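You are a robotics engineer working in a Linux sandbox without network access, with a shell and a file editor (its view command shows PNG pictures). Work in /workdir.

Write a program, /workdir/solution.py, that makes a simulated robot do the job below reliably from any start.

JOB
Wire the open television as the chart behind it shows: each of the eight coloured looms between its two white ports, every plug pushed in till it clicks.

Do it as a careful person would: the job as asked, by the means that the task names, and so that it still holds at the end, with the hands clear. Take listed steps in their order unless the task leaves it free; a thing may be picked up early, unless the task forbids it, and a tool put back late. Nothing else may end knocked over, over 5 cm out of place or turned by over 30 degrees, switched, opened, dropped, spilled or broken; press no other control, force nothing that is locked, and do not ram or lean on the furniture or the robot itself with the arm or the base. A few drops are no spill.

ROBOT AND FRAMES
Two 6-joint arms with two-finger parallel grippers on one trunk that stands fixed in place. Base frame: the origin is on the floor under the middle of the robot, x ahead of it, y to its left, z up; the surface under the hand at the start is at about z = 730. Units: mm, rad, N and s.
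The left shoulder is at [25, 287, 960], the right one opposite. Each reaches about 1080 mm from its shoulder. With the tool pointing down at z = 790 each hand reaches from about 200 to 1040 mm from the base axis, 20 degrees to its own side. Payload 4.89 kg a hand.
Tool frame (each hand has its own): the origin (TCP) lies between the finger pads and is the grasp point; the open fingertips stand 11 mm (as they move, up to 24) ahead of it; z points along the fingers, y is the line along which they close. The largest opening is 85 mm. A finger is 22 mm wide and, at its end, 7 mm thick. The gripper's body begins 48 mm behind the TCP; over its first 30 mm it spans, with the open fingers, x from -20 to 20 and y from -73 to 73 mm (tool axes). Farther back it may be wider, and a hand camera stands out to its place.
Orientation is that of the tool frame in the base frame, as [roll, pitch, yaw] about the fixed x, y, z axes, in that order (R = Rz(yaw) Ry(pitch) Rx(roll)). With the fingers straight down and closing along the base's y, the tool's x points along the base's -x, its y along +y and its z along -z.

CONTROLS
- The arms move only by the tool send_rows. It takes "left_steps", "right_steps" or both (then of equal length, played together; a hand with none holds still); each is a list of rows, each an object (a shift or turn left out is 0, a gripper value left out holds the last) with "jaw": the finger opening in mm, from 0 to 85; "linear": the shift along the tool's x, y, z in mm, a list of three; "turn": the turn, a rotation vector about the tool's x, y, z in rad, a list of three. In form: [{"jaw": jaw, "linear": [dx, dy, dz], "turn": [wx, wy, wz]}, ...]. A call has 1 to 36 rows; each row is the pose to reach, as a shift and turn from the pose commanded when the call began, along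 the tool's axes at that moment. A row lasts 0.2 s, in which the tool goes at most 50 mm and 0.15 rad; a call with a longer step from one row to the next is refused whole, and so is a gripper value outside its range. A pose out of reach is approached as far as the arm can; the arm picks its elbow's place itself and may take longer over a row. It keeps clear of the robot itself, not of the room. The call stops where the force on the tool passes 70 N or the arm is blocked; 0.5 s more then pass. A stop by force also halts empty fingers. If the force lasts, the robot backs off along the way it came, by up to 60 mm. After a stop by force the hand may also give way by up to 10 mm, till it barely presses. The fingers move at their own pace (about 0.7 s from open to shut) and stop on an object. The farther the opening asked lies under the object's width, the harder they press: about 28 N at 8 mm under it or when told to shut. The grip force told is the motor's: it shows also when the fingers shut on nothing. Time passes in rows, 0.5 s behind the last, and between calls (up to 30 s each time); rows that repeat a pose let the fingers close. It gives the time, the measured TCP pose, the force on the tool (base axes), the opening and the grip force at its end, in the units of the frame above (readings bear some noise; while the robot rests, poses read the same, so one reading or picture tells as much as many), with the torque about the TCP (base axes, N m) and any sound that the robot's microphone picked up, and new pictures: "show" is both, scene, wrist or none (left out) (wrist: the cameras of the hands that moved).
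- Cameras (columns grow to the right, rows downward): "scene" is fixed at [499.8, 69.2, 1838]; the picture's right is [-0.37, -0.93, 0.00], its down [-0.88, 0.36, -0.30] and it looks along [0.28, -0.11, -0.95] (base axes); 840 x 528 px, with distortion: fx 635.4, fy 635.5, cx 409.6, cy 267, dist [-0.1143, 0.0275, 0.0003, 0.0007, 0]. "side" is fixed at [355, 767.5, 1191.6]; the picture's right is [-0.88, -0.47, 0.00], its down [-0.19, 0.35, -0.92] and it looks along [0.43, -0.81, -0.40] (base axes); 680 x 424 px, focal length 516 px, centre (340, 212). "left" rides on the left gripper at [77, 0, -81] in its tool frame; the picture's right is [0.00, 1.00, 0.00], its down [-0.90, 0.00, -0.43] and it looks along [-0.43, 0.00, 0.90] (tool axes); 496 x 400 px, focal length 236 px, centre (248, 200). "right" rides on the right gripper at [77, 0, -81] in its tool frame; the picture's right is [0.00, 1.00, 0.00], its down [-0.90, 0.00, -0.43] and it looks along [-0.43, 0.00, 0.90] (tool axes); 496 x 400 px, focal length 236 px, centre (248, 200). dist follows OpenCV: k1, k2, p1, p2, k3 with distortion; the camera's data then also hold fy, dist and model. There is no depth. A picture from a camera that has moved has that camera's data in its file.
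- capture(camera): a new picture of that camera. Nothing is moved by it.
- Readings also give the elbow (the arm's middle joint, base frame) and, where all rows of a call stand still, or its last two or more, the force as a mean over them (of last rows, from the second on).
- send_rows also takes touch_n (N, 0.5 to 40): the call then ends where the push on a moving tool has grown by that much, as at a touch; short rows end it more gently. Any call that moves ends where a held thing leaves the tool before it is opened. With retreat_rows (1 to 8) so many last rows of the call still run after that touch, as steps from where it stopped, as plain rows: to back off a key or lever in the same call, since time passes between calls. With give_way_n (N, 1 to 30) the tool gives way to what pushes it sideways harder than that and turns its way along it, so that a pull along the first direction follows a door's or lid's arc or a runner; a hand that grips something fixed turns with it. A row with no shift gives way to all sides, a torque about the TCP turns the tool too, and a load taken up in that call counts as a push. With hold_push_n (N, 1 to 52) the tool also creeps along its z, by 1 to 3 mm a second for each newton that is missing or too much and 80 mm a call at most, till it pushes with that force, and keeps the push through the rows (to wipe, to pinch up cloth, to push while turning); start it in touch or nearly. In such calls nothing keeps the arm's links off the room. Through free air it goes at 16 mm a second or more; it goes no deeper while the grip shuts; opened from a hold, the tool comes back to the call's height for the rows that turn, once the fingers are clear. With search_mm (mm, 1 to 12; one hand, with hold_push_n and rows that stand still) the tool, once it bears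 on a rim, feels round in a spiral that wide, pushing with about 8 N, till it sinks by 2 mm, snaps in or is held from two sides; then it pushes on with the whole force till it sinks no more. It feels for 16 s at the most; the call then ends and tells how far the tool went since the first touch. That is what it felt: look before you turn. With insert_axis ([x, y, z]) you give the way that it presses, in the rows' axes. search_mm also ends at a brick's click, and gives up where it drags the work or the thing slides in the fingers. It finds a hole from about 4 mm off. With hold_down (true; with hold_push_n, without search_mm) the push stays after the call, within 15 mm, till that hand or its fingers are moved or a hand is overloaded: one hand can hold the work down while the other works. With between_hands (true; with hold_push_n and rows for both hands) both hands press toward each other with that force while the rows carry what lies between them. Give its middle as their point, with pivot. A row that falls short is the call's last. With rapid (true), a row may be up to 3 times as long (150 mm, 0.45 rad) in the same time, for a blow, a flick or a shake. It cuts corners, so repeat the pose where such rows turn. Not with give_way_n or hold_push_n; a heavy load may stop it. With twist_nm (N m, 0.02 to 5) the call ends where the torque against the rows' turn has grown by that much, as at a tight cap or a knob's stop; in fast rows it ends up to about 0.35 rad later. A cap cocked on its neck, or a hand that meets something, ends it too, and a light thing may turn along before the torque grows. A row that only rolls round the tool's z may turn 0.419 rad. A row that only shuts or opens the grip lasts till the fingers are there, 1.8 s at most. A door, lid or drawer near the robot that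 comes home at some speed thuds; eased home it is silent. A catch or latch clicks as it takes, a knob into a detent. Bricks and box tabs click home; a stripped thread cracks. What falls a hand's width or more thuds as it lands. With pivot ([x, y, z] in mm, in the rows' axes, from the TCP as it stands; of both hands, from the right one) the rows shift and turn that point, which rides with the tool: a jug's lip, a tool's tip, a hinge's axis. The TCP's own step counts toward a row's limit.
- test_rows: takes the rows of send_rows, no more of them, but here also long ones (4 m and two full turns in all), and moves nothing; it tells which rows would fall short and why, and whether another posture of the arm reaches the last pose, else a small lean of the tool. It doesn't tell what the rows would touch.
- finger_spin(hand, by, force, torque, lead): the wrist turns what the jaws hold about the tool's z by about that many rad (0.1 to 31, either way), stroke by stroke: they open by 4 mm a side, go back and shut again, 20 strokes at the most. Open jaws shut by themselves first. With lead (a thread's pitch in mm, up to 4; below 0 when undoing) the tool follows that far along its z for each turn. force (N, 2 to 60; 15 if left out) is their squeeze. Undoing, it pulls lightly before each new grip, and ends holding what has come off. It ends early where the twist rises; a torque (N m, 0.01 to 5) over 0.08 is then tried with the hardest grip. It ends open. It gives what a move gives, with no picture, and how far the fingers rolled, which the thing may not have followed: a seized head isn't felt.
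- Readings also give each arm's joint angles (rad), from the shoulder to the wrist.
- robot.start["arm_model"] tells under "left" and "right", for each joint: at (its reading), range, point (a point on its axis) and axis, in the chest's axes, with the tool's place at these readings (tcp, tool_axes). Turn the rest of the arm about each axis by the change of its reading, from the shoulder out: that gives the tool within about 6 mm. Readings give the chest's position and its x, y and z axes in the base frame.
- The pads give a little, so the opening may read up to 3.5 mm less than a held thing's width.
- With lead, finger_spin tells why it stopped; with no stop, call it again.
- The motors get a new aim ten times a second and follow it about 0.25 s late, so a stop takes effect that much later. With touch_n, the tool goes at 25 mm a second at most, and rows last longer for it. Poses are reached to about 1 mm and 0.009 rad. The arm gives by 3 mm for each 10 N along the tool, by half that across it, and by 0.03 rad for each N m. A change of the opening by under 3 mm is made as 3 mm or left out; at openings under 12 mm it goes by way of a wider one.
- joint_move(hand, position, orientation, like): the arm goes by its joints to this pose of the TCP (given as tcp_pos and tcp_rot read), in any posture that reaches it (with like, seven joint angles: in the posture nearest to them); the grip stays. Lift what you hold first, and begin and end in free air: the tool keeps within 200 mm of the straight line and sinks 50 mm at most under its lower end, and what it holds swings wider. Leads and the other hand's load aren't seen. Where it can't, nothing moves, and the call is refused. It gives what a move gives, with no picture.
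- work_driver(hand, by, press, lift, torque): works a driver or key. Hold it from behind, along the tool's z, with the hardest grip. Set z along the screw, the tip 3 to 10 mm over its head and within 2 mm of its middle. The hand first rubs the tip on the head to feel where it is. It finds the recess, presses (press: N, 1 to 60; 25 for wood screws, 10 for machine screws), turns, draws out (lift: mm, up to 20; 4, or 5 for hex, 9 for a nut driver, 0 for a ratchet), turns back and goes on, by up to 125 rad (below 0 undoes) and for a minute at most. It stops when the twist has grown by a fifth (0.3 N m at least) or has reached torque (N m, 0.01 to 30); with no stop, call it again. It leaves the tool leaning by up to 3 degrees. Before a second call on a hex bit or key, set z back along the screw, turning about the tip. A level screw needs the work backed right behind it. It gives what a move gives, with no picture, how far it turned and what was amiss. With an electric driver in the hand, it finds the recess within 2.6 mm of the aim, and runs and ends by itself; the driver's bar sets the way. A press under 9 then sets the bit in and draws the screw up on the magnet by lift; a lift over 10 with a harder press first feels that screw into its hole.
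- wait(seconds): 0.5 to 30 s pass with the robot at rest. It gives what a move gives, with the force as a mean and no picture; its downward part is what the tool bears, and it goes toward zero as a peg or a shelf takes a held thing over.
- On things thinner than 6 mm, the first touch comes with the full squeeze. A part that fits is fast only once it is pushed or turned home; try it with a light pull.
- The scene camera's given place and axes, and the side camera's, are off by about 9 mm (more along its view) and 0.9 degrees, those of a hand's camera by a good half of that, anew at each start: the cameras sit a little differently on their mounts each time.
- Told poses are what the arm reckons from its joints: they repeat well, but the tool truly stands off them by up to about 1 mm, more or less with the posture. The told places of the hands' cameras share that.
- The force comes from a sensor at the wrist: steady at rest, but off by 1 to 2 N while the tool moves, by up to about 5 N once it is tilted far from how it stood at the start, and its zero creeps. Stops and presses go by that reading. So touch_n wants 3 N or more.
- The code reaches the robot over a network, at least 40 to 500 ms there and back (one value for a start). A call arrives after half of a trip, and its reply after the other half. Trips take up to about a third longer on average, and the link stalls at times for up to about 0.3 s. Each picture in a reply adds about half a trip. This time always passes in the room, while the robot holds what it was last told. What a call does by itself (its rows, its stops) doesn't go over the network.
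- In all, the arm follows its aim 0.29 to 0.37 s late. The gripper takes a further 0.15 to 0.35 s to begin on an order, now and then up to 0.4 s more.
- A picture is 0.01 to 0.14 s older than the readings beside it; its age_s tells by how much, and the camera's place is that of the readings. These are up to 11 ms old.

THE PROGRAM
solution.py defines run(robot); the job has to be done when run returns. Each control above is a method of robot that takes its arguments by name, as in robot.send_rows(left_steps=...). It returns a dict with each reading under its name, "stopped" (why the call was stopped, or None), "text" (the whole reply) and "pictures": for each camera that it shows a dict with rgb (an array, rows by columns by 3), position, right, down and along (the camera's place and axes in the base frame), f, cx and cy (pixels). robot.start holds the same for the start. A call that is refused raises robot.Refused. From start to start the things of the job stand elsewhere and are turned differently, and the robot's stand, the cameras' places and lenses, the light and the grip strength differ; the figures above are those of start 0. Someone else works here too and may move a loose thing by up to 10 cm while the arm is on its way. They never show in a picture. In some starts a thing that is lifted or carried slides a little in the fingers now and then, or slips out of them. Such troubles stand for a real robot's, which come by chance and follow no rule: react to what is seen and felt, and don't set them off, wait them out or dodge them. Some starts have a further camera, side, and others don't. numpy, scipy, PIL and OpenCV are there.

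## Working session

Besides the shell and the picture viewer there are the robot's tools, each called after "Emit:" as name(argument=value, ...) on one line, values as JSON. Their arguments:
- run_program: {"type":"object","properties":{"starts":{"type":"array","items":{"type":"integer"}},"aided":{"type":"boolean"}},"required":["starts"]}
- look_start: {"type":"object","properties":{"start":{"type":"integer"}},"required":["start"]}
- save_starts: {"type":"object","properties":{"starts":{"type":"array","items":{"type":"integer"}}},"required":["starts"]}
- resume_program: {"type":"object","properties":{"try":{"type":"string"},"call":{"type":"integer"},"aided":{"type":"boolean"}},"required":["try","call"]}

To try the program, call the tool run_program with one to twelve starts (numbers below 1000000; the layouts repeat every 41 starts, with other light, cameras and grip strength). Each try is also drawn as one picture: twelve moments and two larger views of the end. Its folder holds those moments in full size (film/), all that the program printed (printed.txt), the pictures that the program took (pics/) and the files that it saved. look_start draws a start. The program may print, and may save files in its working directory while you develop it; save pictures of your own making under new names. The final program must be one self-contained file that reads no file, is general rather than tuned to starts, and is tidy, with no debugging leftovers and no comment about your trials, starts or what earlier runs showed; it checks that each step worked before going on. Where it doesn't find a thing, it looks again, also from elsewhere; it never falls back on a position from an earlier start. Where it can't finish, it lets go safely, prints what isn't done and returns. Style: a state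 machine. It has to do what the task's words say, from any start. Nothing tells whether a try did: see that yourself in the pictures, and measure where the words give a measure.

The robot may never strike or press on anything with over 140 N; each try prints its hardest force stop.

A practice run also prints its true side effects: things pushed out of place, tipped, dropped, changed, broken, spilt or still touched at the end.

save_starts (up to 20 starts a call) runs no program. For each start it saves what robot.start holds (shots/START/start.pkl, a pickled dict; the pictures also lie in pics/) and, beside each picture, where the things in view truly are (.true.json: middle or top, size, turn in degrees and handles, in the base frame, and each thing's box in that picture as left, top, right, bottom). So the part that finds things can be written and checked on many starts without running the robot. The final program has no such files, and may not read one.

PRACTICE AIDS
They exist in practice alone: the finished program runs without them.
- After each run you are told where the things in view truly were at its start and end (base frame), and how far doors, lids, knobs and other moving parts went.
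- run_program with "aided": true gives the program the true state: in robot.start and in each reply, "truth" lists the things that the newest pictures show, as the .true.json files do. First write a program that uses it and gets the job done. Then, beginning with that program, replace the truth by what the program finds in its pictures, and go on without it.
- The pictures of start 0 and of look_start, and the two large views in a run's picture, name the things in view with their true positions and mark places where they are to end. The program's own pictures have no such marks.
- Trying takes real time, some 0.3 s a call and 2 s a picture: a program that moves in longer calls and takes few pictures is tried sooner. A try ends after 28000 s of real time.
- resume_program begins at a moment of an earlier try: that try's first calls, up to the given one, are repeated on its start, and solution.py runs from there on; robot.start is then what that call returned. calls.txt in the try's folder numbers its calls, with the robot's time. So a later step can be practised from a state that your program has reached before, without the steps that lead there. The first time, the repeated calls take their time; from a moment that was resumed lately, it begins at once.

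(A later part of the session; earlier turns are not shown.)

```bash
cd /workdir/dev; cat parts/p2.py parts/p6.py
```

```text
# ------------------------------------------------------------------- hands

JAW_OPEN, EMPTY_JAW = 85.0, 0.2
WRIST_TURN_LIMIT = 2.98
WRIST_RADIUS = 64.0
SOUNDS = ("snap", "pop")


def fingertip(jaw):
    """How far the fingertips stand ahead of the TCP."""
    return float(np.interp(jaw, [22, 30, 40, 50, 60, 85],
                           [24, 23.5, 22.4, 20.8, 18.7, 11]))


def finger_pieces(jaw):
    """Both fingers as convex sets of corners in the tool's frame."""
    inner, tip = jaw / 2, fingertip(jaw)
    sections = ((tip, 11, inner, inner + 8),
                (tip - 9, 11, inner, inner + 12.5),
                (tip - 21, 11, inner, inner + 15.5),
                (tip - 36, 12, inner, inner + 19),
                (tip - 46, 16, inner, inner + 29),
                (-62, 20, inner * 0.6, max(inner + 29, 62)))
    for side in (-1, 1):
        rings = [box_corners((-half, half), (side * near, side * far), (z,))
                 for z, half, near, far in sections]
        for lower, upper in zip(rings, rings[1:]):
            yield np.vstack([lower, upper])


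def sample(image, pixels, blend=cv2.INTER_LINEAR):
    """An image's values at a grid of pixels; zero outside it."""
    return cv2.remap(image, np.float32(pixels), None, blend)


@dataclass
class View:
    """A picture from a hand's camera."""
    hand: "Hand"
    rgb: np.ndarray
    lens: tuple
    tool_in_base: np.ndarray
    jaw: float
    correction: np.ndarray = field(default_factory=lambda: np.eye(4))

    def __post_init__(self):
        """Mask what the fingers leave in sight."""
        self.clear = np.zeros(self.rgb.shape[:2], np.uint8)
        self.clear[2:-2, 2:-2] = 255
        for piece in finger_pieces(self.jaw):
            self.paint(self.clear, apply(inv(self.hand.mount), piece), 0)

    @property
    def tool(self):
        return self.hand.base_to_tv @ self.tool_in_base @ self.correction

    @property
    def camera(self):
        return self.tool @ self.hand.mount

    def pixels(self, points_in_camera):
        """Column and row, with the first pixel's middle at 0, 0."""
        f, cx, cy = self.lens
        depth = np.maximum(points_in_camera[..., 2:], 1.0)
        return f * points_in_camera[..., :2] / depth + (cx - 0.5, cy - 0.5)

    def project(self, points):
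        return self.pixels(apply(inv(self.camera), points))

    def locate(self, column, row, height):
        """The points at this height that these pixels show."""
        f, cx, cy = self.lens
        camera = self.camera
        rays = np.stack(np.broadcast_arrays(column + 0.5 - cx, row + 0.5 - cy, f),
                        axis=-1) @ camera[:3, :3].T
        lengths = (height - camera[2, 3]) / np.minimum(rays[..., 2], -1.0)
        return camera[:3, 3] + rays * lengths[..., None]

    def scale(self, points):
        """Pixels to the millimetre."""
        depth = apply(inv(self.camera), points)[..., 2]
        return self.lens[0] / np.maximum(depth, 1.0)

    def paint(self, image, corners, value):
        """Fill the outline of a convex body given in the camera's frame."""
        ahead = corners[:, 2] > 5
        cuts = [a + (b - a) * (5 - a[2]) / (b[2] - a[2])
                for a in corners[ahead] for b in corners[~ahead]]
        if ahead.any():
            outline = self.pixels(np.vstack([corners[ahead], *cuts]))
            cv2.fillConvexPoly(image, cv2.convexHull(np.int32(outline * 8)),
                               value, shift=3)

    def cover(self, corners):
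        """Mark what a convex body hides as out of sight."""
        self.paint(self.clear, apply(inv(self.camera), corners), 0)

    def read(self, image, points, blend=cv2.INTER_LINEAR):
        """What an image of this view holds where the points appear."""
        spots = self.project(points)
        if spots.ndim == 3:
            return sample(image, spots, blend)
        return sample(image, spots[None], blend)[0]

    def shows(self, points):
        return self.read(self.clear, points) > 250


class Hand:
    """One arm with its gripper and camera."""

    def __init__(self, robot, side):
        self.robot, self.side = robot, side
        self.sign = 1 if side == "left" else -1
        self.base_to_tv = np.eye(4)
        self.surroundings = None
        self.gain = np.ones(3, np.float32)
        self.heard = set()
        self.note(robot.start)
        picture = robot.start["pictures"][side]
        camera = frame(picture["position"])
        axes = [picture[name] for name in ("right", "down", "along")]
        camera[:3, :3] = Rotation.from_matrix(np.transpose(axes)).as_matrix()
        self.mount = self.told_mount = inv(self.tool_in_base) @ camera
        self.measure_links(robot.start)

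    def measure_links(self, start):
        model = start["arm_model"][self.side]
        points, across = np.array(model["point"]), np.array(model["axis"][1])
        flat = points - np.outer(points @ across, across)
        self.shoulder = points[0] + start["chest position"]
        self.arm_length = norm(flat[3] - flat[1]) + norm(flat[4] - flat[3])
        self.wrist_offset = abs((points[6] - points[0]) @ across)
        to_tcp = np.array(model["tcp"]) - points[5]
        self.wrist_length = abs(to_tcp @ model["axis"][5])
        self.hand_length = abs(to_tcp @ model["axis"][6])

    def note(self, reply):
        roll, pitch, yaw = reply[self.side + "_tcp_rot"]
        self.tool_in_base = frame(reply[self.side + "_tcp_pos"], yaw, pitch, roll)
        self.jaw = reply[self.side + "_gripper_width"]
        self.stopped = reply["stopped"]
        self.heard |= {sound for sound in SOUNDS if sound in str(reply.get("heard"))}

    @property
    def tool(self):
        return self.base_to_tv @ self.tool_in_base

    def posture(self, tool):
        """For a tool frame: the reach to spare, the bearing of the arm's
        plane, the turn of the last joint and the middles of the wrist's
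        three housings."""
        shoulder = apply(self.base_to_tv, self.shoulder)
        wrist = tool[:3, 3] - self.hand_length * tool[:3, 2] - shoulder
        sine = min(1.0, self.wrist_offset / np.hypot(wrist[0], wrist[1]))
        bearing = np.arctan2(wrist[1], wrist[0]) + self.sign * np.arcsin(sine)
        across = heading(bearing + np.pi / 2)
        link = np.cross(tool[:3, 2], across)
        link /= norm(link)
        inner = wrist - self.wrist_length * link
        forearm_end = inner + self.sign * self.wrist_offset * across
        turn = np.arctan2(link @ -tool[:3, 1], link @ -tool[:3, 0])
        return (self.arm_length - norm(forearm_end), bearing, turn,
                shoulder + [wrist, inner, forearm_end])

    def reaches(self, tool, spare=4.0):
        slack, _, turn, _ = self.posture(tool)
        return slack >= spare and abs(turn) < WRIST_TURN_LIMIT

    def within_reach(self, tool):
        """The tool frame, drawn toward the shoulder as far as need be."""
        for _ in range(3):
            slack, bearing, _, _ = self.posture(tool)
            if slack < 2:
                tool = shifted(tool, (slack - 2) * heading(bearing))
        return tool

    def eased(self, tool):
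        """The tool frame, tilted toward the shoulder and away from the wall
        as far as the arm needs."""
        def tilted(tool, axis, enough):
            for tilt in np.arange(0, 0.61, 0.05):
                result = tool.copy()
                result[:3, :3] = (Rotation.from_rotvec(tilt * heading(axis)).as_matrix()
                                  @ tool[:3, :3])
                if enough(*self.posture(result)):
                    break
            return result

        edge = RIGHT_WALL[3] + WRIST_RADIUS + 4
        tool = tilted(tool, self.posture(tool)[1] - np.pi / 2,
                      lambda slack, bearing, turn, wrist: slack > 10)
        return tilted(tool, TOWARD,
                      lambda slack, bearing, turn, wrist: wrist[:, 1].min() > edge)

    def coordinates(self, tool):
        """Position, yaw, lean and roll; the yaw counts the wrist's turns."""
        _, bearing, turn, _ = self.posture(tool)
        upright = Rotation.from_matrix(tool[:3, :3] @ FINGERS_DOWN)
        yaw, pitch, roll = upright.as_euler("ZYX")
        yaw = bearing + turn + wrap(yaw - bearing - turn)
        return np.r_[tool[:3, 3], yaw, -pitch, roll]

    def path(self, waypoints, step=42.0):
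        """The tool frames of the rows that lead through the waypoints."""
        stations = [self.coordinates(tool) for tool in waypoints]
        for start, end in zip(stations, stations[1:]):
            change = end - start
            count = max(norm(change[:3]) / step, norm(change[3:]) / 0.135, 1)
            for share in np.linspace(0, 1, int(np.ceil(count)) + 1)[1:]:
                now = start + share * change
                yield self.within_reach(tool_frame(now[:3], *now[3:]))

    def paced(self, tools):
        """Divide the rows near obstacles, and where the arm is so nearly
        straight that its elbow would have to move fast."""
        tools = [self.tool, *tools]
        gaps = [max(0.0, self.surroundings.gap(self, tool, self.jaw)) if self.surroundings
                else np.inf for tool in tools]
        bends = np.sqrt([8 * max(0.0, self.posture(tool)[0]) / self.arm_length for tool in tools])
        for i, (before, after) in enumerate(zip(tools, tools[1:])):
            change = difference(before, after)
            size = max(norm(change[:3]), 310 * norm(change[3:]))
            longest = 14 + min(*gaps[i:i + 2], 30)
            parts = max(size / longest, abs(bends[i + 1] - bends[i]) / 0.15, 1)
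            for share in np.linspace(0, 1, int(np.ceil(parts)) + 1)[1:]:
                yield before @ nudge(share * change)

    def move(self, *waypoints, step=42.0, jaw=None, hold=0, **options):
        """Go through the waypoints; False if the robot stopped on the way."""
        pending = list(self.paced(self.path([self.tool, *waypoints], step)))
        pending += [pending[-1]] * hold
        while pending:
            rows = []
            while pending and len(rows) < 36:
                change = difference(self.tool, pending[0])
                if rows and norm(change[3:]) > 2.9:
                    break
                pending.pop(0)
                rows.append({"linear": change[:3].tolist(),
                             "turn": change[3:].tolist()})
            if jaw is not None:
                rows[0]["jaw"] = float(jaw)
            if not self.send(rows, **options):
                return False
        return True

    def send(self, rows, **options):
        self.note(self.robot.send_rows(**{self.side + "_steps": rows}, **options))
        return not self.stopped

    def set_jaw(self, jaw):
        self.send([{"jaw": float(jaw)}] * 4)

    def look(self):
        picture = self.robot.capture(camera=self.side)["pictures"][self.side]
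        return View(self, np.float32(picture["rgb"]),
                    (picture["f"], picture["cx"], picture["cy"]),
                    self.tool_in_base, self.jaw)


# -------------------------------------------------------------- the layout

CELL = 1.5


class Layout:
    """What is known of the looms: the ports that are filled, the loose plugs,
    a map of the colours on the floor, and the cords traced on that map."""

    def __init__(self):
        x, y = np.mgrid[BENCH_AREA[0]:BENCH_AREA[1]:CELL,
                        BENCH_AREA[2]:BENCH_AREA[3]:CELL]
        self.points = np.dstack([x, y, floor_height(x, y) + CORD / 2])
        self.floor = np.where(within(CASE, x, y), ON_PAN, ON_BENCH)
        self.bare = (within(PAN_AREA, x, y) | ~within(CASE, x, y))
        self.bare &= within(BENCH_AREA, x, y, -CELL)
        for rectangle, _, _ in SOLIDS:
            self.bare &= ~within(rectangle, x, y)
        self.labels = np.full(x.shape, UNSEEN)
        self.seated, self.plugs, self.cords = set(), [], {}

    def cells(self, points):
        index = np.rint((np.asarray(points)[..., :2] - self.points[0, 0, :2]) / CELL)
        index = np.clip(index, 0, np.subtract(self.labels.shape, 1)).astype(int)
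        return index[..., 0], index[..., 1]

    def seats(self, loom):
        return [port.seat() for port in loom.ports if port in self.seated]

    def open_ports(self, loom):
        return [port for port in loom.ports if port not in self.seated]

    def loose(self, loom):
        return [plug for plug in self.plugs if plug.loom is loom]

    def ends(self, loom):
        return self.seats(loom) + [plug.frame for plug in self.loose(loom)]

    def add(self, plug):
        """A new sighting replaces older ones at that place, and the poorest
        if the loom would have more than two plugs."""
        rivals = [old for old in self.loose(plug.loom)
                  if distance(old.frame, plug.frame) > 24]
        rivals = sorted([plug, *rivals], key=lambda rival: -rival.score)
        self.plugs = [old for old in self.plugs if old.loom is not plug.loom]
        self.plugs += rivals[:len(self.open_ports(plug.loom))]

    def forget(self, loom):
        self.plugs = [plug for plug in self.plugs if plug.loom is not loom]
        self.labels[self.labels == LOOMS.index(loom)] = UNSEEN

    def supposing(self, plug):
        """The layout as it would be if this were its loom's one loose plug."""
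        other = copy(self)
        other.plugs = [old for old in self.plugs if old.loom is not plug.loom] + [plug]
        other.cords = {loom: cord for loom, cord in self.cords.items() if loom is not plug.loom}
        return other

    def update(self, colours):
        view = colours.view
        floor, labels = (view.read(np.int16(image), self.points, cv2.INTER_NEAREST)
                         for image in (colours.floor, colours.labels))
        seen = (floor == self.floor) & (view.scale(self.points) > COARSEST_SCALE)
        self.labels[seen] = labels[seen]
        self.plugs = [plug for plug in self.plugs
                      if not in_sight(view, plug.loom, plug.frame, 5)]
        for plug in find_plugs(colours, filter(self.open_ports, LOOMS),
                               [port.seat() for port in self.seated]):
            self.add(plug)

    def trace_cords(self):
        self.cords = {loom: self.trace(loom) for loom in LOOMS if self.ends(loom)}

    def trace(self, loom):
        """The points of a cord from its first known end to the other, or as
        far as it can be followed."""
        own = self.labels == LOOMS.index(loom)
        middle = np.minimum(ndimage.gaussian_filter(np.float32(own), 0.8) / 0.8, 1)
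        toll = (1 + (1 - middle) * np.where(self.labels == NO_LOOM, 9, 3)).ravel()
        width = own.shape[1]
        steps = {1: 1.0, width - 1: 1.41, width: 1.0, width + 1: 1.41}
        graph = sparse.diags([(toll[:-k] + toll[k:]) * length * CELL / 2
                              for k, length in steps.items()], list(steps), format="csr")
        roots = [np.ravel_multi_index(self.cells(apply(end, (PLUG_REAR - 2, 0, 0))), own.shape)
                 for end in self.ends(loom)]
        costs, previous = dijkstra(graph, False, roots[0], True, limit=5 * loom.span)
        points = self.points.reshape(-1, 3)
        if len(roots) > 1 and np.isfinite(costs[roots[1]]):
            path = [roots[1]]
        else:
            gain = norm(points - points[roots[0]], axis=1) - 0.3 * costs
            path = [gain.argmax()]
        while previous[path[-1]] >= 0:
            path.append(previous[path[-1]])
        return ndimage.gaussian_filter1d(points[path[::-1]], 2, axis=0, mode="nearest")

    def outline(self, loom):
        """Points along a loom's cord and over its plugs."""
        x, y = np.mgrid[PLUG_REAR:PLUG_NOSE:2.0, 2 - loom.width / 2:loom.width / 2 - 1:2.0]
        face = np.dstack([x, y, 0 * x]).reshape(-1, 3)
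        return np.vstack([self.cords.get(loom, np.empty((0, 3))),
                          *[apply(end, face) for end in self.ends(loom)]])

    def covering(self, upper, lower):
        """The point at which one loom lies on another, if it does.  Where
        two looms meet, the upper one's colour shows."""
        one, other = self.outline(upper), self.outline(lower)
        meet = cdist(one[:, :2], other[:, :2]) < 2
        points = np.vstack([one[meet.any(axis=1)], other[meet.any(axis=0)]])
        above, below = (self.labels[self.cells(points)] == LOOMS.index(loom)
                        for loom in (upper, lower))
        return points[above].mean(axis=0) if above.sum() > 1.5 * below.sum() + 1 else None

    def covers(self, loom):
        """The unwired looms that lie on this one, and where they do."""
        points = {other: self.covering(other, loom) for other in LOOMS
                  if other is not loom and self.open_ports(other)}
        return {other: point for other, point in points.items() if point is not None}

    def room(self, loom):
        """Two maps of distances: to the nearest solid thing or plug of
        another loom, and to the nearest cord of another loom."""
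        plugs, cords = np.ones((2, *self.labels.shape), bool)
        for other in LOOMS:
            for end in self.seats(other) if other is loom else self.ends(other):
                plugs[self.cells(plug_corners(other, end))] = False
            if other is not loom and other in self.cords:
                cords[self.cells(self.cords[other])] = False
        return [CELL * cv2.distanceTransform(np.uint8(free), cv2.DIST_L2, 5)
                for free in (plugs & self.bare, cords)]
```

```bash
cd /workdir/dev; cat parts/p7.py parts/p8.py
```

```text
# --------------------------------------------------------------- obstacles

@lru_cache(maxsize=None)
def gripper_spheres(jaw):
    """Middles and radii: points on the fingers, balls for body and camera."""
    weights = [(np.outer((1 - u, u), np.outer((1 - v, v), (1 - w, w)))).ravel()
               for u in (0, 0.5) for v, w in ((0, 0), (1, 0), *[(i / 4, 1) for i in range(5)])]
    points = np.vstack([np.array(weights) @ piece for piece in finger_pieces(jaw)])
    balls = np.array([(0, 0, -95, 42), (0, 0, -135, 46), (0, 0, -180, 46),
                      (82, 0, -92, 34), (50, 0, -125, 28)], float)
    return np.vstack([points, balls[:, :3]]), np.r_[np.zeros(len(points)), balls[:, 3]]


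def fixed_boxes():
    """The room and the set as boxes, each a frame and its half sizes.  The
    floors are sunk a little, since the fingertips work right above them."""
    x0, x1, y0, y1 = CASE
    rim = [((x0, PAN_AREA[0], y0, y1), BENCH, PAN), ((PAN_AREA[1], x1, y0, y1), BENCH, PAN),
           ((x0, x1, y0, PAN_AREA[2]), BENCH, PAN), ((x0, x1, PAN_AREA[3], y1), BENCH, PAN)]
    room = [(BENCH_AREA, 0, BENCH - 6), (CASE, BENCH, PAN - 6),
            *[(wall, 0, 2500) for wall in (BACK_WALL, RIGHT_WALL, DOOR)]]
    for (x0, x1, y0, y1), foot, top in (*SOLIDS, *rim, *room):
        low, high = np.array([x0, y0, foot]), np.array([x1, y1, top])
        yield frame((low + high) / 2), (high - low) / 2
    chart = frame((CHART_FOOT, 0, BENCH), pitch=np.arctan(CHART_SLOPE))
    yield chart @ frame((40, 0, 165)), np.array([40, CHART_HALF + 3, 165])


class Obstacles:
    """All that a hand has to keep clear of."""

    def __init__(self, layout, apart_from=None):
        plugs = [(loom, seat) for loom in LOOMS for seat in layout.seats(loom)]
        plugs += [(plug.loom, plug.frame) for plug in layout.plugs if plug is not apart_from]
        boxes = [*fixed_boxes(), *[(place, (PLUG_NOSE, loom.width / 2, PLUG_HALF))
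                                   for loom, place in plugs]]
        self.inverses = inv(np.array([place for place, _ in boxes]))
        self.halves = np.array([half for _, half in boxes], float)

    def gap(self, hand, tool, jaw):
        """How near the hand and the wrist come to anything."""
        middles, radii = gripper_spheres(round(jaw))
        middles = np.vstack([apply(tool, middles), hand.posture(tool)[3]])
        local = self.inverses[:, :3, :3] @ middles.T + self.inverses[:, :3, 3:]
        outside = np.maximum(np.abs(local) - self.halves[..., None], 0)
        gaps = np.sqrt((outside ** 2).sum(axis=1).min(axis=0))
        return (gaps - np.r_[radii, [WRIST_RADIUS] * 3]).min()

    def cost(self, hand, tool, jaw):
        """Nothing where the hand has room; infinite where it cannot be."""
        if not hand.reaches(tool):
            return np.inf
        gap = self.gap(hand, tool, jaw)
        return np.inf if gap < 0.4 else 0.5 * max(0.0, 3 - gap)

    def passes(self, hand, waypoints, jaw, gap=0.2):
        return all(self.gap(hand, tool, jaw) >= gap for tool in hand.path(waypoints, 25))


# ------------------------------------------------------------------- grips

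# Leans of the hand against a plug, with what they cost, and its rolls.
LEANS = {0: 0, 0.17: 0.25, -0.17: 0.2, 0.33: 0.8, -0.33: 0.6, 0.52: 1.5, -0.52: 1.3,
         0.72: 1.7, -0.68: 2.6, 0.92: 2.6}
ROLLS = (0, 0.1, -0.1, 0.2, -0.2, 0.35, -0.35, 0.5, -0.5, 0.65, -0.65, 0.8, -0.8)
FACES_COST, ENDS_COST = 5.0, 1.5
TIP_GAP = 1.0
RELEASE_PLAY = 6.0
PLAYS = {13: 0, 8: 0.4, 5.5: 1}


@dataclass(eq=False)
class Grip:
    """How a hand takes a piece of a loom: a plug by its sides or by its
    ends, or a spot on the cord."""
    hand: Hand
    loom: Loom
    plug: Plug | None
    piece: np.ndarray
    tool: np.ndarray
    jaw: float
    cost: float
    by_ends: bool = False

    def __post_init__(self):
        self.width = (PLUG_NOSE - PLUG_REAR if self.by_ends
                      else self.loom.width if self.plug else CORD)
        self.take(self.tool)

    def take(self, tool):
        """Note where the piece sits in the tool.  The pads bring the sides
        of a plug in line with themselves."""
        self.held = inv(tool) @ self.piece
        if self.by_sides:
            self.held = centred(self.held)

    @property
    def by_sides(self):
        return self.plug is not None and not self.by_ends

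    def holds(self):
        """Whether the opening of the shut fingers fits the piece."""
        if self.by_sides:
            return -0.9 < self.hand.jaw - self.width < 2
        return EMPTY_JAW < self.hand.jaw < self.width + 3

    def holds_askew(self):
        """Whether the fingers have shut on a plug's faces, or on the edges of
        one that lay tipped."""
        if not self.by_sides:
            return False
        tipped = abs(self.tool[:3, 1] @ self.plug.frame[:3, 1]) < 0.87
        widest = self.width + 3 if tipped else 2 * PLUG_HALF
        return 2 * PLUG_HALF - 1.6 < self.hand.jaw < widest + 1.6

    def carrying(self, piece):
        """The tool's frame when the piece is at this one."""
        return piece @ inv(self.held)


def centred(held):
    """A plug's frame in the tool, once it lies flat between the pads."""
    across = np.array([0, np.sign(held[1, 1]), 0])
    along = held[:3, 0] * (1, 0, 1) / np.hypot(held[0, 0], held[2, 0])
    result = frame(held[:3, 3] * (1, 0, 1))
    result[:3, :3] = np.transpose([along, across, np.cross(along, across)])
    return result


def along_pads(tool):
    """The steepest way up that runs along the pads."""
    way = UP - tool[2, 1] * tool[:3, 1]
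    return way / norm(way)


def tip_corners(jaw):
    return box_corners((-11, 11), (-jaw / 2 - 8, jaw / 2 + 8), (fingertip(jaw),))


def leaning(yaw, lean, roll, camera_ahead):
    """A tool frame whose fingers lean toward yaw, the camera on either side."""
    tool = tool_frame((0, 0, 0), yaw, lean, roll)
    return tool @ frame(yaw=np.pi) if camera_ahead else tool


@lru_cache(maxsize=None)
def finger_place(loom, lean, camera_ahead, lift):
    """The tool in a plug's frame: the tips lift above its underside, and as
    far forward as leaves the port free."""
    tool = leaning(0, lean, 0, camera_ahead)
    tip = fingertip(loom.width)
    x, z = np.mgrid[-11:11.1:1.0, tip - 30:tip + 0.1:1.0]
    face = apply(tool, np.dstack([x, 0 * x, z]).reshape(-1, 3))
    rise = lift - PLUG_HALF - face[:, 2].min()
    front = face[face[:, 2] + rise < PORT_TOP - PORT_AXIS + 2, 0].max()
    return shifted(tool, (PLUG_SHOULDER - 3.2 - front, 0, rise))


def bite(plug, tool):
    """The share of a plug's sides that the pads cover, on the poorer side."""
    half = plug.loom.width / 2
    sides = np.stack(np.meshgrid(np.arange(PLUG_REAR + 1, PLUG_SHOULDER, 2), (-half, half),
                                 np.arange(0.5 - PLUG_HALF, PLUG_HALF), indexing="ij"), -1)
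    x, _, z = np.moveaxis(apply(inv(tool) @ plug.frame, sides), -1, 0)
    return ((np.abs(x) < 11) & (z < fingertip(2 * half))).mean(axis=(0, 2)).min()


def over_floor(tool, jaws, floor):
    """The tool, raised so that the fingertips stay above a height."""
    lowest = min(apply(tool, tip_corners(jaw))[:, 2].min() for jaw in jaws)
    return shifted(tool, max(0.0, floor - lowest) * UP)


def cords_in_reach(layout, loom, tool, jaw, piece):
    """How many points of cords lie where the fingers come down and shut."""
    count = 0
    for other, cord in layout.cords.items():
        if other is loom:
            cord = cord[norm(cord - piece[:3, 3], axis=1) > 36]
        local = apply(inv(tool), cord)
        count += np.sum((np.abs(local[:, 0]) < 14) & (np.abs(local[:, 1]) < jaw / 2 + 10)
                        & (local[:, 2] < fingertip(jaw) + 7))
    return count


def plug_grips(layout, plug, hands):
    """The ways to take a plug by its sides, or by its faces if it is tipped."""
    loom, obstacles = plug.loom, Obstacles(layout, plug)
    place = frame(plug.frame[:3, 3], yaw_of(plug.frame), pitch_of(plug.frame))
    floor, tilt = floor_height(*place[:2, 3]), roll_of(plug.frame)
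    rolls = [(roll, 3 * abs(roll) + 12 * max(0.0, abs(tilt - roll) - 0.1), True)
             for roll in ROLLS if abs(tilt - roll) < 0.4]
    if abs(tilt) > 0.6:
        rolls.append((0, FACES_COST, False))
    for hand, lean, ahead in itertools.product(hands, LEANS, (False, True)):
        best = None
        for (roll, cost, by_sides), play in itertools.product(rolls, PLAYS):
            cost, jaw = cost + LEANS[lean] + PLAYS[play], loom.width + play
            if best and best.cost <= cost:
                continue
            rolled, lift = place @ frame(roll=roll), -round(8 * abs(lean))
            deep = rolled @ finger_place(loom, lean, ahead, lift)
            tool = over_floor(deep, (jaw, loom.width), floor + (0 if roll else TIP_GAP))
            if cords_in_reach(layout, loom, tool, jaw, place):
                tool = over_floor(tool, (jaw,), floor + CORD + 0.6)
                cost += 0.4
            lift = round(lift + (tool - deep)[2, 3], 1)
            if lift > 12:
                continue
            tool = rolled @ finger_place(loom, lean, ahead, lift)
            if not hand.reaches(tool, -30):
                break
            if by_sides:
                cost += np.interp(bite(plug, tool), (0.1, 0.25, 0.5), (9, 1, 0), left=np.inf)
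            cost += obstacles.cost(hand, tool, jaw)
            if cost < (best.cost if best else np.inf):
                best = Grip(hand, loom, plug, place, tool, jaw, cost)
        if best:
            yield best


def end_grips(layout, plug, hands):
    """The ways to take a plug by nose and rear, for one that lies against
    something.  The fingertips stay above its cord."""
    obstacles, place = Obstacles(layout, plug), frame(plug.frame[:3, 3], yaw_of(plug.frame))
    jaw = PLUG_NOSE - PLUG_REAR + 9
    for hand, ahead in itertools.product(hands, (False, True)):
        grips = []
        for lean, aside in itertools.product((0, 0.12, -0.12), (0, 4, -4, 7, -7)):
            tool = place @ shifted(leaning(np.pi / 2, lean, 0, ahead), (0, aside, 0))
            tool = over_floor(tool, (jaw,), place[2, 3] + 0.5 - 6 * abs(lean))
            cost = (ENDS_COST + 4 * abs(lean) + 0.1 * abs(aside) + obstacles.cost(hand, tool, jaw)
                    + 3 * bool(cords_in_reach(layout, plug.loom, tool, jaw, place)))
            if np.isfinite(cost):
                grips.append(Grip(hand, plug.loom, plug, place, tool, jaw, cost, by_ends=True))
        yield from sorted(grips, key=lambda grip: grip.cost)[:1]


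def cord_grips(layout, loom, hands):
    """The ways to take a cord, if need be at a slant, near a loose end."""
    cord, obstacles = layout.cords.get(loom, ()), Obstacles(layout)
    spots = [(index, 1) for index in range(len(cord) - 14, 24, -8)]
    if not layout.seats(loom):
        spots = spots[:6] + [(index, -1) for index in range(14, min(60, len(cord) - 6), 8)]
    for (index, way), hand in itertools.product(spots, hands):
        shown = layout.labels[layout.cells(cord[index - 4:index + 5])]
        if np.mean(shown == LOOMS.index(loom)) < 0.5:
            continue
        piece = frame(cord[index], bearing_of(way * (cord[index + 5] - cord[index - 5])))
        remote = CELL * (len(cord) - index if way > 0 else index)
        grips = []
        for lean, skew, ahead in itertools.product(
                (0, 0.3, -0.3, 0.55, -0.55, 0.8, -0.8), (0, 0.4, -0.4, 0.75, -0.75), (False, True)):
            cost = 0.015 * remote + 2 * abs(lean) + 2 * abs(skew)
            if grips and cost > min(grip.cost for grip in grips):
                continue
            jaw = 13 + (22 if lean else 30) * abs(skew)
            tool = leaning(yaw_of(piece) + skew, lean, 0, ahead)
            corners = apply(tool, tip_corners(CORD))
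            lowest = corners[corners[:, 2] < corners[:, 2].min() + 0.1].mean(axis=0)
            tool = shifted(tool, cord[index] - lowest + (0.3 - CORD / 2) * UP)
            cost += obstacles.cost(hand, tool, jaw)
            if np.isfinite(cost):
                cost += 3 * bool(cords_in_reach(layout, loom, tool, jaw, piece))
                grips.append(Grip(hand, loom, None, piece, tool, jaw, cost))
        yield from sorted(grips, key=lambda grip: grip.cost)[:2]


# ---------------------------------------------------------------- planning

HOVER_SHORT, HOVER_HEIGHT = 12.0, 14.0
OVER_PLUGS, OVER_PARTS = 794.0, 816.0
HANG_BEHIND, LAY_DRAG = 80.0, 28.0
STRIP = -45.0
SHIFT_COST, TRANSFER_COST, NO_PROSPECT = 5.0, 3.0, 6.0


@dataclass
class Leg:
    """A stretch of a route, as frames of the piece that is held.  While the
    loom hangs free, the hand may tilt and turn as its arm needs."""
    frames: list
    hanging: bool = False


@dataclass
class Plan:
    """Carry a piece to a port, or, without a port, put it down elsewhere."""
    grip: Grip
    legs: list
    port: Port | None
    cost: float

    def tools(self, leg):
        hand = self.grip.hand
        return [hand.eased(self.grip.carrying(piece)) for piece in leg.frames]


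def hover(port):
    return shifted(port.seat(HOVER_SHORT), HOVER_HEIGHT * UP)


def at_height(piece, height):
    return frame((*piece[:2, 3], height), yaw_of(piece))


def sweep(start, goal, turn):
    """Frames from start to goal that turn by the given angle."""
    return [frame(start[:3, 3] + share * (goal - start)[:3, 3], yaw_of(start) + share * turn)
            for share in np.linspace(0, 1, int(abs(turn) / 0.7) + 2)]


def bending(anchor, piece):
    """The angle through which a cord turns from a seated plug to a piece."""
    chord = bearing_of((piece - anchor)[:2, 3] + 15 * heading(yaw_of(anchor))[:2])
    return wrap(chord - yaw_of(anchor) - np.pi) + wrap(yaw_of(piece) - chord)


def shortfall(distances, wanted):
    return float(np.maximum(1 - np.asarray(distances) / wanted, 0).max())


class Planner:
    """Finds the cheapest next step for one loom."""

    def __init__(self, layout, loom, hands, failures=()):
        self.layout, self.loom, self.hands, self.failures = layout, loom, hands, failures
        self.anchor = next(iter(layout.seats(loom)), None)
        self.covers = list(layout.covers(loom).values())
        self.room, self.cord_room = layout.room(loom)
        self.obstacles = Obstacles(layout)
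        self.lays_for, self.hardness, self.prospect = (
            lru_cache(None)(method) for method in (self.lays_for, self.hardness, self.prospect))

    def best(self, shifts_done=0, like=None):
        """With like, only grips by that grip's hand and near its piece count."""
        def usable(grips):
            grips = [grip for grip in grips if not like or distance(grip.piece, like.piece) < 30]
            for grip in grips:
                grip.cost += self.drawback(grip)
            return grips

        layout, plugs = self.layout, self.layout.loose(self.loom)
        hands = [like.hand] if like else self.hands
        grips = usable(grip for plug in plugs for grip in plug_grips(layout, plug, hands))
        plan = self.first_feasible(self.insertions(grips))
        surcharge = 2.0 * shifts_done
        if plan is None or plan.cost > TRANSFER_COST + surcharge:
            plan = self.first_feasible(self.transfers(grips, TRANSFER_COST + surcharge), plan)
        if plan is None or plan.cost > SHIFT_COST + surcharge:
            grips += usable(grip for plug in plugs for grip in end_grips(layout, plug, hands))
            grips += usable(cord_grips(layout, self.loom, hands))
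            plan = self.first_feasible(self.shifts(grips, SHIFT_COST + surcharge), plan)
        return plan

    def drawback(self, grip):
        """The cost of a grip that failed before, or that would draw most of
        the loom through under another."""
        failed = sum(0.6 + (norm(difference(old.tool, grip.tool) * (1, 1, 1, 60, 60, 60)) < 8)
                     for old in self.failures
                     if old.loom is grip.loom and distance(old.piece, grip.piece) < 15)
        under = sum(1 - min(1, norm((point - grip.piece[:3, 3])[:2]) / self.loom.span)
                    for point in self.covers)
        return 2.0 * failed + 2.5 * under

    def first_feasible(self, options, rival=None):
        """Options are a cost, a grip, a port and a function for the legs."""
        for cost, grip, port, legs in sorted(options, key=lambda option: option[0])[:400]:
            if cost >= (rival.cost if rival else np.inf):
                break
            plan = Plan(grip, legs(), port, cost)
            if self.feasible(plan):
                return plan
        return rival

    def feasible(self, plan):
        """Whether the arm can follow without unwinding or meeting anything."""
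        grip, hand = plan.grip, plan.grip.hand
        tools = [shifted(grip.tool, 10 * UP)]
        for leg in plan.legs:
            for tool in plan.tools(leg):
                turn = hand.coordinates(tool)[3] - hand.coordinates(tools[-1])[3]
                if not hand.reaches(tool, -70 if leg.hanging else 0):
                    return False
                if abs(turn) > 2.2 and not leg.hanging:
                    return False
                tools.append(tool)
        return Obstacles(self.layout, grip.plug).passes(hand, tools, grip.width)

    def insertions(self, grips):
        for grip, port in itertools.product(grips, self.layout.open_ports(self.loom)):
            places = port.seat(1.5), port.seat(HOVER_SHORT)
            cost = grip.cost + max(self.obstacles.cost(grip.hand, grip.carrying(place),
                                                       grip.width + RELEASE_PLAY)
                                   for place in places)
            if not grip.hand.reaches(grip.carrying(hover(port))) or cost == np.inf:
                continue
            if norm(difference(port.seat(2), grip.piece)[:3] / (4.5, 2, 2)) < 1:
                yield cost - 2, grip, port, list
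            elif self.anchor is not None:
                turn = bending(self.anchor, port.seat()) - bending(self.anchor, grip.piece)
                for extra, height, loop in ((0, OVER_PLUGS, 0), (0.2, OVER_PARTS, 0),
                                            (4, OVER_PARTS, -2 * np.pi * np.sign(turn))):
                    yield (cost + extra, grip, port,
                           partial(self.lead, grip, hover(port), turn + loop, height))
            else:
                cost += 2.5 * (max(map(self.hardness, self.loom.ports)) - self.hardness(port))
                for extra, end in self.lays_for(port):
                    yield cost + extra, grip, port, partial(self.lay, grip, end, hover(port))

    def hardness(self, port):
        """The cost of the easiest grip that serves a port.  The harder port
        is best done first, while the loom is free to lie anywhere."""
        def serves(hand, lean, ahead):
            tool = port.seat(1.5) @ finger_place(self.loom, lean, ahead, 0)
            return self.obstacles.cost(hand, tool, self.loom.width + RELEASE_PLAY) < np.inf

        return min((LEANS[lean] for hand, lean, ahead
                    in itertools.product(self.hands, LEANS, (False, True))
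                    if serves(hand, lean, ahead)), default=0)

    def prospect(self, x, y, yaw):
        """What it would cost to plug in the second plug from this place."""
        plug = Plug(self.loom, frame((x, y, floor_height(x, y) + PLUG_HALF), yaw), 1.0)
        planner = Planner(self.layout.supposing(plug), self.loom, self.hands)
        grips = list(plug_grips(planner.layout, plug, self.hands))
        plan = planner.first_feasible(planner.insertions(grips))
        return min(plan.cost, NO_PROSPECT - 1) if plan else NO_PROSPECT

    def transfers(self, grips, cost):
        """Lay a free loom on the pan, where either hand can take it."""
        if self.anchor is not None:
            return
        for x, y, yaw in itertools.product((-60, -35), np.arange(-180, 181, 30),
                                           (LEFTWARD, RIGHTWARD)):
            goal = frame((x, y, PAN + PLUG_HALF + 1), yaw)
            extra = (self.landing_cost(goal, 0.97 * self.loom.span)
                     + self.resting_cost(goal) + 0.002 * abs(y))
            for grip in grips if extra < 3 else ():
                if grip.hand.reaches(grip.carrying(goal)):
                    legs = partial(self.lay, grip, shifted(goal, 15 * UP), goal)
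                    yield cost + extra + grip.cost, grip, None, legs

    def overturning(self, grip, rolls):
        """A transfer in which the loom is rolled over while it hangs."""
        transfers = sorted(self.transfers([grip], 0), key=lambda option: option[0])
        for (cost, _, _, legs), roll in itertools.product(transfers, rolls):
            lift, travel, down = legs()
            frames = [shifted(piece, 18 * UP) @ frame(roll=roll) for piece in down.frames]
            plan = Plan(grip, [lift, Leg(travel.frames + frames[:1], True), Leg(frames)],
                        None, cost)
            if all(map(grip.hand.reaches, map(grip.carrying, frames))) and self.feasible(plan):
                return plan
        return None

    def shifts(self, grips, cost):
        """Draw a piece a short way, to where its plug will lie free."""
        for grip in sorted(grips, key=lambda grip: grip.cost)[:8]:
            for extra, goal in self.resting_places(grip, grip.piece, (35, 60, 90, 120))[:12]:
                turn = wrap(yaw_of(goal) - yaw_of(grip.piece))
                height = max(grip.piece[2, 3], goal[2, 3]) + 22
                legs = partial(self.lead, grip, goal, turn, height)
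                yield cost + extra + grip.cost, grip, None, legs

    def resting_places(self, grip, start, ways):
        """Where a held piece could be put down, with costs, cheapest first."""
        places = []
        ends = [inv(grip.piece) @ plug.frame for plug in self.layout.loose(self.loom)]
        end = min(ends, key=lambda end: norm(end[:2, 3]), default=frame((30, 0, 0)))
        if grip.plug or norm(end[:2, 3]) > 0.6 * self.loom.span:
            end = np.eye(4)
        rest = (PLUG_HALF if grip.plug else CORD / 2) + 1.5
        for way, angle, turn in itertools.product(ways, np.arange(0, 6.2, 0.52),
                                                  (0, 0.6, -0.6, 1.2, -1.2)):
            x, y, _ = start[:3, 3] + way * heading(angle)
            goal = frame((x, y, floor_height(x, y) + rest), yaw_of(start) + turn)
            backward = max(0.0, -np.cos(angle - yaw_of(start)))
            cost = (self.resting_cost(goal @ end) + 0.5 * self.resting_cost(goal) + 0.8 * abs(turn)
                    + way * (0.004 + 0.02 * backward) + 2 * (goal[2, 3] < start[2, 3] - 25))
            if self.anchor is not None:
                if not 0.3 < distance(goal @ end, self.anchor) / self.loom.span < 0.85:
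                    continue
                port, = self.layout.open_ports(self.loom)
                cost += 0.6 * abs(bending(self.anchor, port.seat()) - bending(self.anchor, goal))
            if self.room[self.layout.cells(goal[:3, 3])] > 12:
                places.append((cost, goal))
        places.sort(key=lambda place: place[0])
        return self.looking_ahead(places, end) if self.anchor is not None else places

    def looking_ahead(self, places, end):
        """Add to the costs of resting places that of going on from there."""
        weighed, least = [], np.inf
        for rank, (cost, goal) in enumerate(places):
            if rank < 25 and cost < least:
                plug = goal @ end
                cost += self.prospect(*np.round(plug[:2, 3]), round(yaw_of(plug), 1))
                least = min(least, cost)
            else:
                cost += NO_PROSPECT
            weighed.append((cost, goal))
        return sorted(weighed, key=lambda place: place[0])

    def resting_cost(self, plug):
        """How badly a plug would lie here for being taken up again."""
        x, y, _ = plug[:3, 3]
        cells = self.layout.cells(apply(plug, [(-12, 0, 0), (4, 0, 0)]))
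        half = self.loom.width / 2
        remote = 0 if within(PAN_AREA, x, y) else max(0, abs(y) - 350) + max(0, x - 60)
        return (5 * shortfall(self.room[cells], half + 25) + 0.03 * remote
                + 2.5 * shortfall(self.cord_room[cells], half + 12))

    def landing_cost(self, end, length, turn=0.0):
        """How well a loom lands that is laid in a line behind this frame, if
        its far plug comes to rest that far behind.  A turn of the near plug
        swings the far one aside."""
        def behind(length, aside=0.0):
            return end @ frame((-length, aside, 0))

        touch = behind(0.97 * self.loom.span + LAY_DRAG)
        if not within(PAN_AREA, *touch[:2, 3], -5):
            return np.inf
        line = self.layout.cells([behind(way)[:3, 3] for way in np.arange(30, length, 8)])
        near_plug = self.layout.cells([behind(length - way, 8 * turn)[:3, 3]
                                       for way in (25, 35, 45)])
        landings = [behind(length + along, 12 * turn - 3 + aside) @ frame(yaw=np.pi + turn / 4)
                    for along in (-5, 5) for aside in (-6, 6)]
        return (max(map(self.resting_cost, landings))
                + 5 * shortfall(self.room[self.layout.cells(touch[:3, 3])], 20)
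                + 1.5 * shortfall(self.room[line], 8)
                + 0.8 * shortfall(self.cord_room[near_plug], 6))

    def lays_for(self, port):
        """The best frames at which to end laying a loom toward a port.  The
        turn into the port bends the cord, which draws the far plug nearer."""
        options, span = [], self.loom.span
        for turn, short, beyond in itertools.product(
                np.arange(-1.75, 1.76, 0.07), (24, 36, 48), (0, 25)):
            end = frame(port.seat(short)[:3, 3] + 22 * UP, port.inward + turn)
            end = end @ frame((beyond, 0, 0))
            x, y, _ = apply(inv(end), port.seat()[:3, 3])
            chord = span * (1 - 0.075 * turn ** 2)
            length = min(np.sqrt(chord ** 2 - y ** 2) - x, span)
            cost = 0.25 * abs(turn) + 0.008 * (short - 24) + 0.02 * beyond
            options.append((cost + self.landing_cost(end, length, turn), end))
        return sorted(options, key=lambda option: option[0])[:8]

    def lead(self, grip, goal, turn, height):
        """A low route for an end whose loom stays on the floor."""
        across = sweep(at_height(grip.piece, height), at_height(goal, height), turn)
        return [Leg([shifted(grip.piece, 12 * UP), *across, goal])]

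    def lay(self, grip, end, goal):
        """Peel the loom off the floor, carry it hanging over the strip, and
        lay it down in a line behind the end frame."""
        span, start = self.loom.span, grip.piece
        drop = span - 28
        others = [plug for plug in self.layout.loose(self.loom) if plug is not grip.plug]
        tail = (others[0].frame if others else start @ frame((-span, 0, 0)))[:3, 3]
        stretch = norm((start[:3, 3] - tail)[:2])
        way = heading(bearing_of(start[:3, 3] - tail))

        def arc(foot, way, yaw, length, share):
            reach = length - (length - HANG_BEHIND) * share ** 2
            return frame(foot + reach * way + drop * share * UP, yaw)

        lift = [shifted(start, 12 * UP)]
        lift += [arc(tail, way, yaw_of(start), max(stretch, HANG_BEHIND), share)
                 for share in (0.35, 0.7, 1)]
        foot = end @ frame((-0.97 * span - LAY_DRAG, 0, 0))
        foot = at_height(foot, PAN + PLUG_HALF)[:3, 3]
        down = [arc(foot, end[:3, 0], yaw_of(end), 0.97 * span + LAY_DRAG, share)
                for share in (1.1, 0.85, 0.6, 0.35)]
        height = OVER_PARTS + drop
        hub = frame((STRIP, np.clip(start[1, 3], -230, 230), height), yaw_of(start))
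        travel = [at_height(lift[-1], height), hub, at_height(down[0], height)]
        turn = wrap(yaw_of(goal) - yaw_of(end))
        finish = sweep(end, at_height(goal, end[2, 3]), turn) + [goal]
        return [Leg(lift, True), Leg(travel, True), Leg(down + finish)]
```

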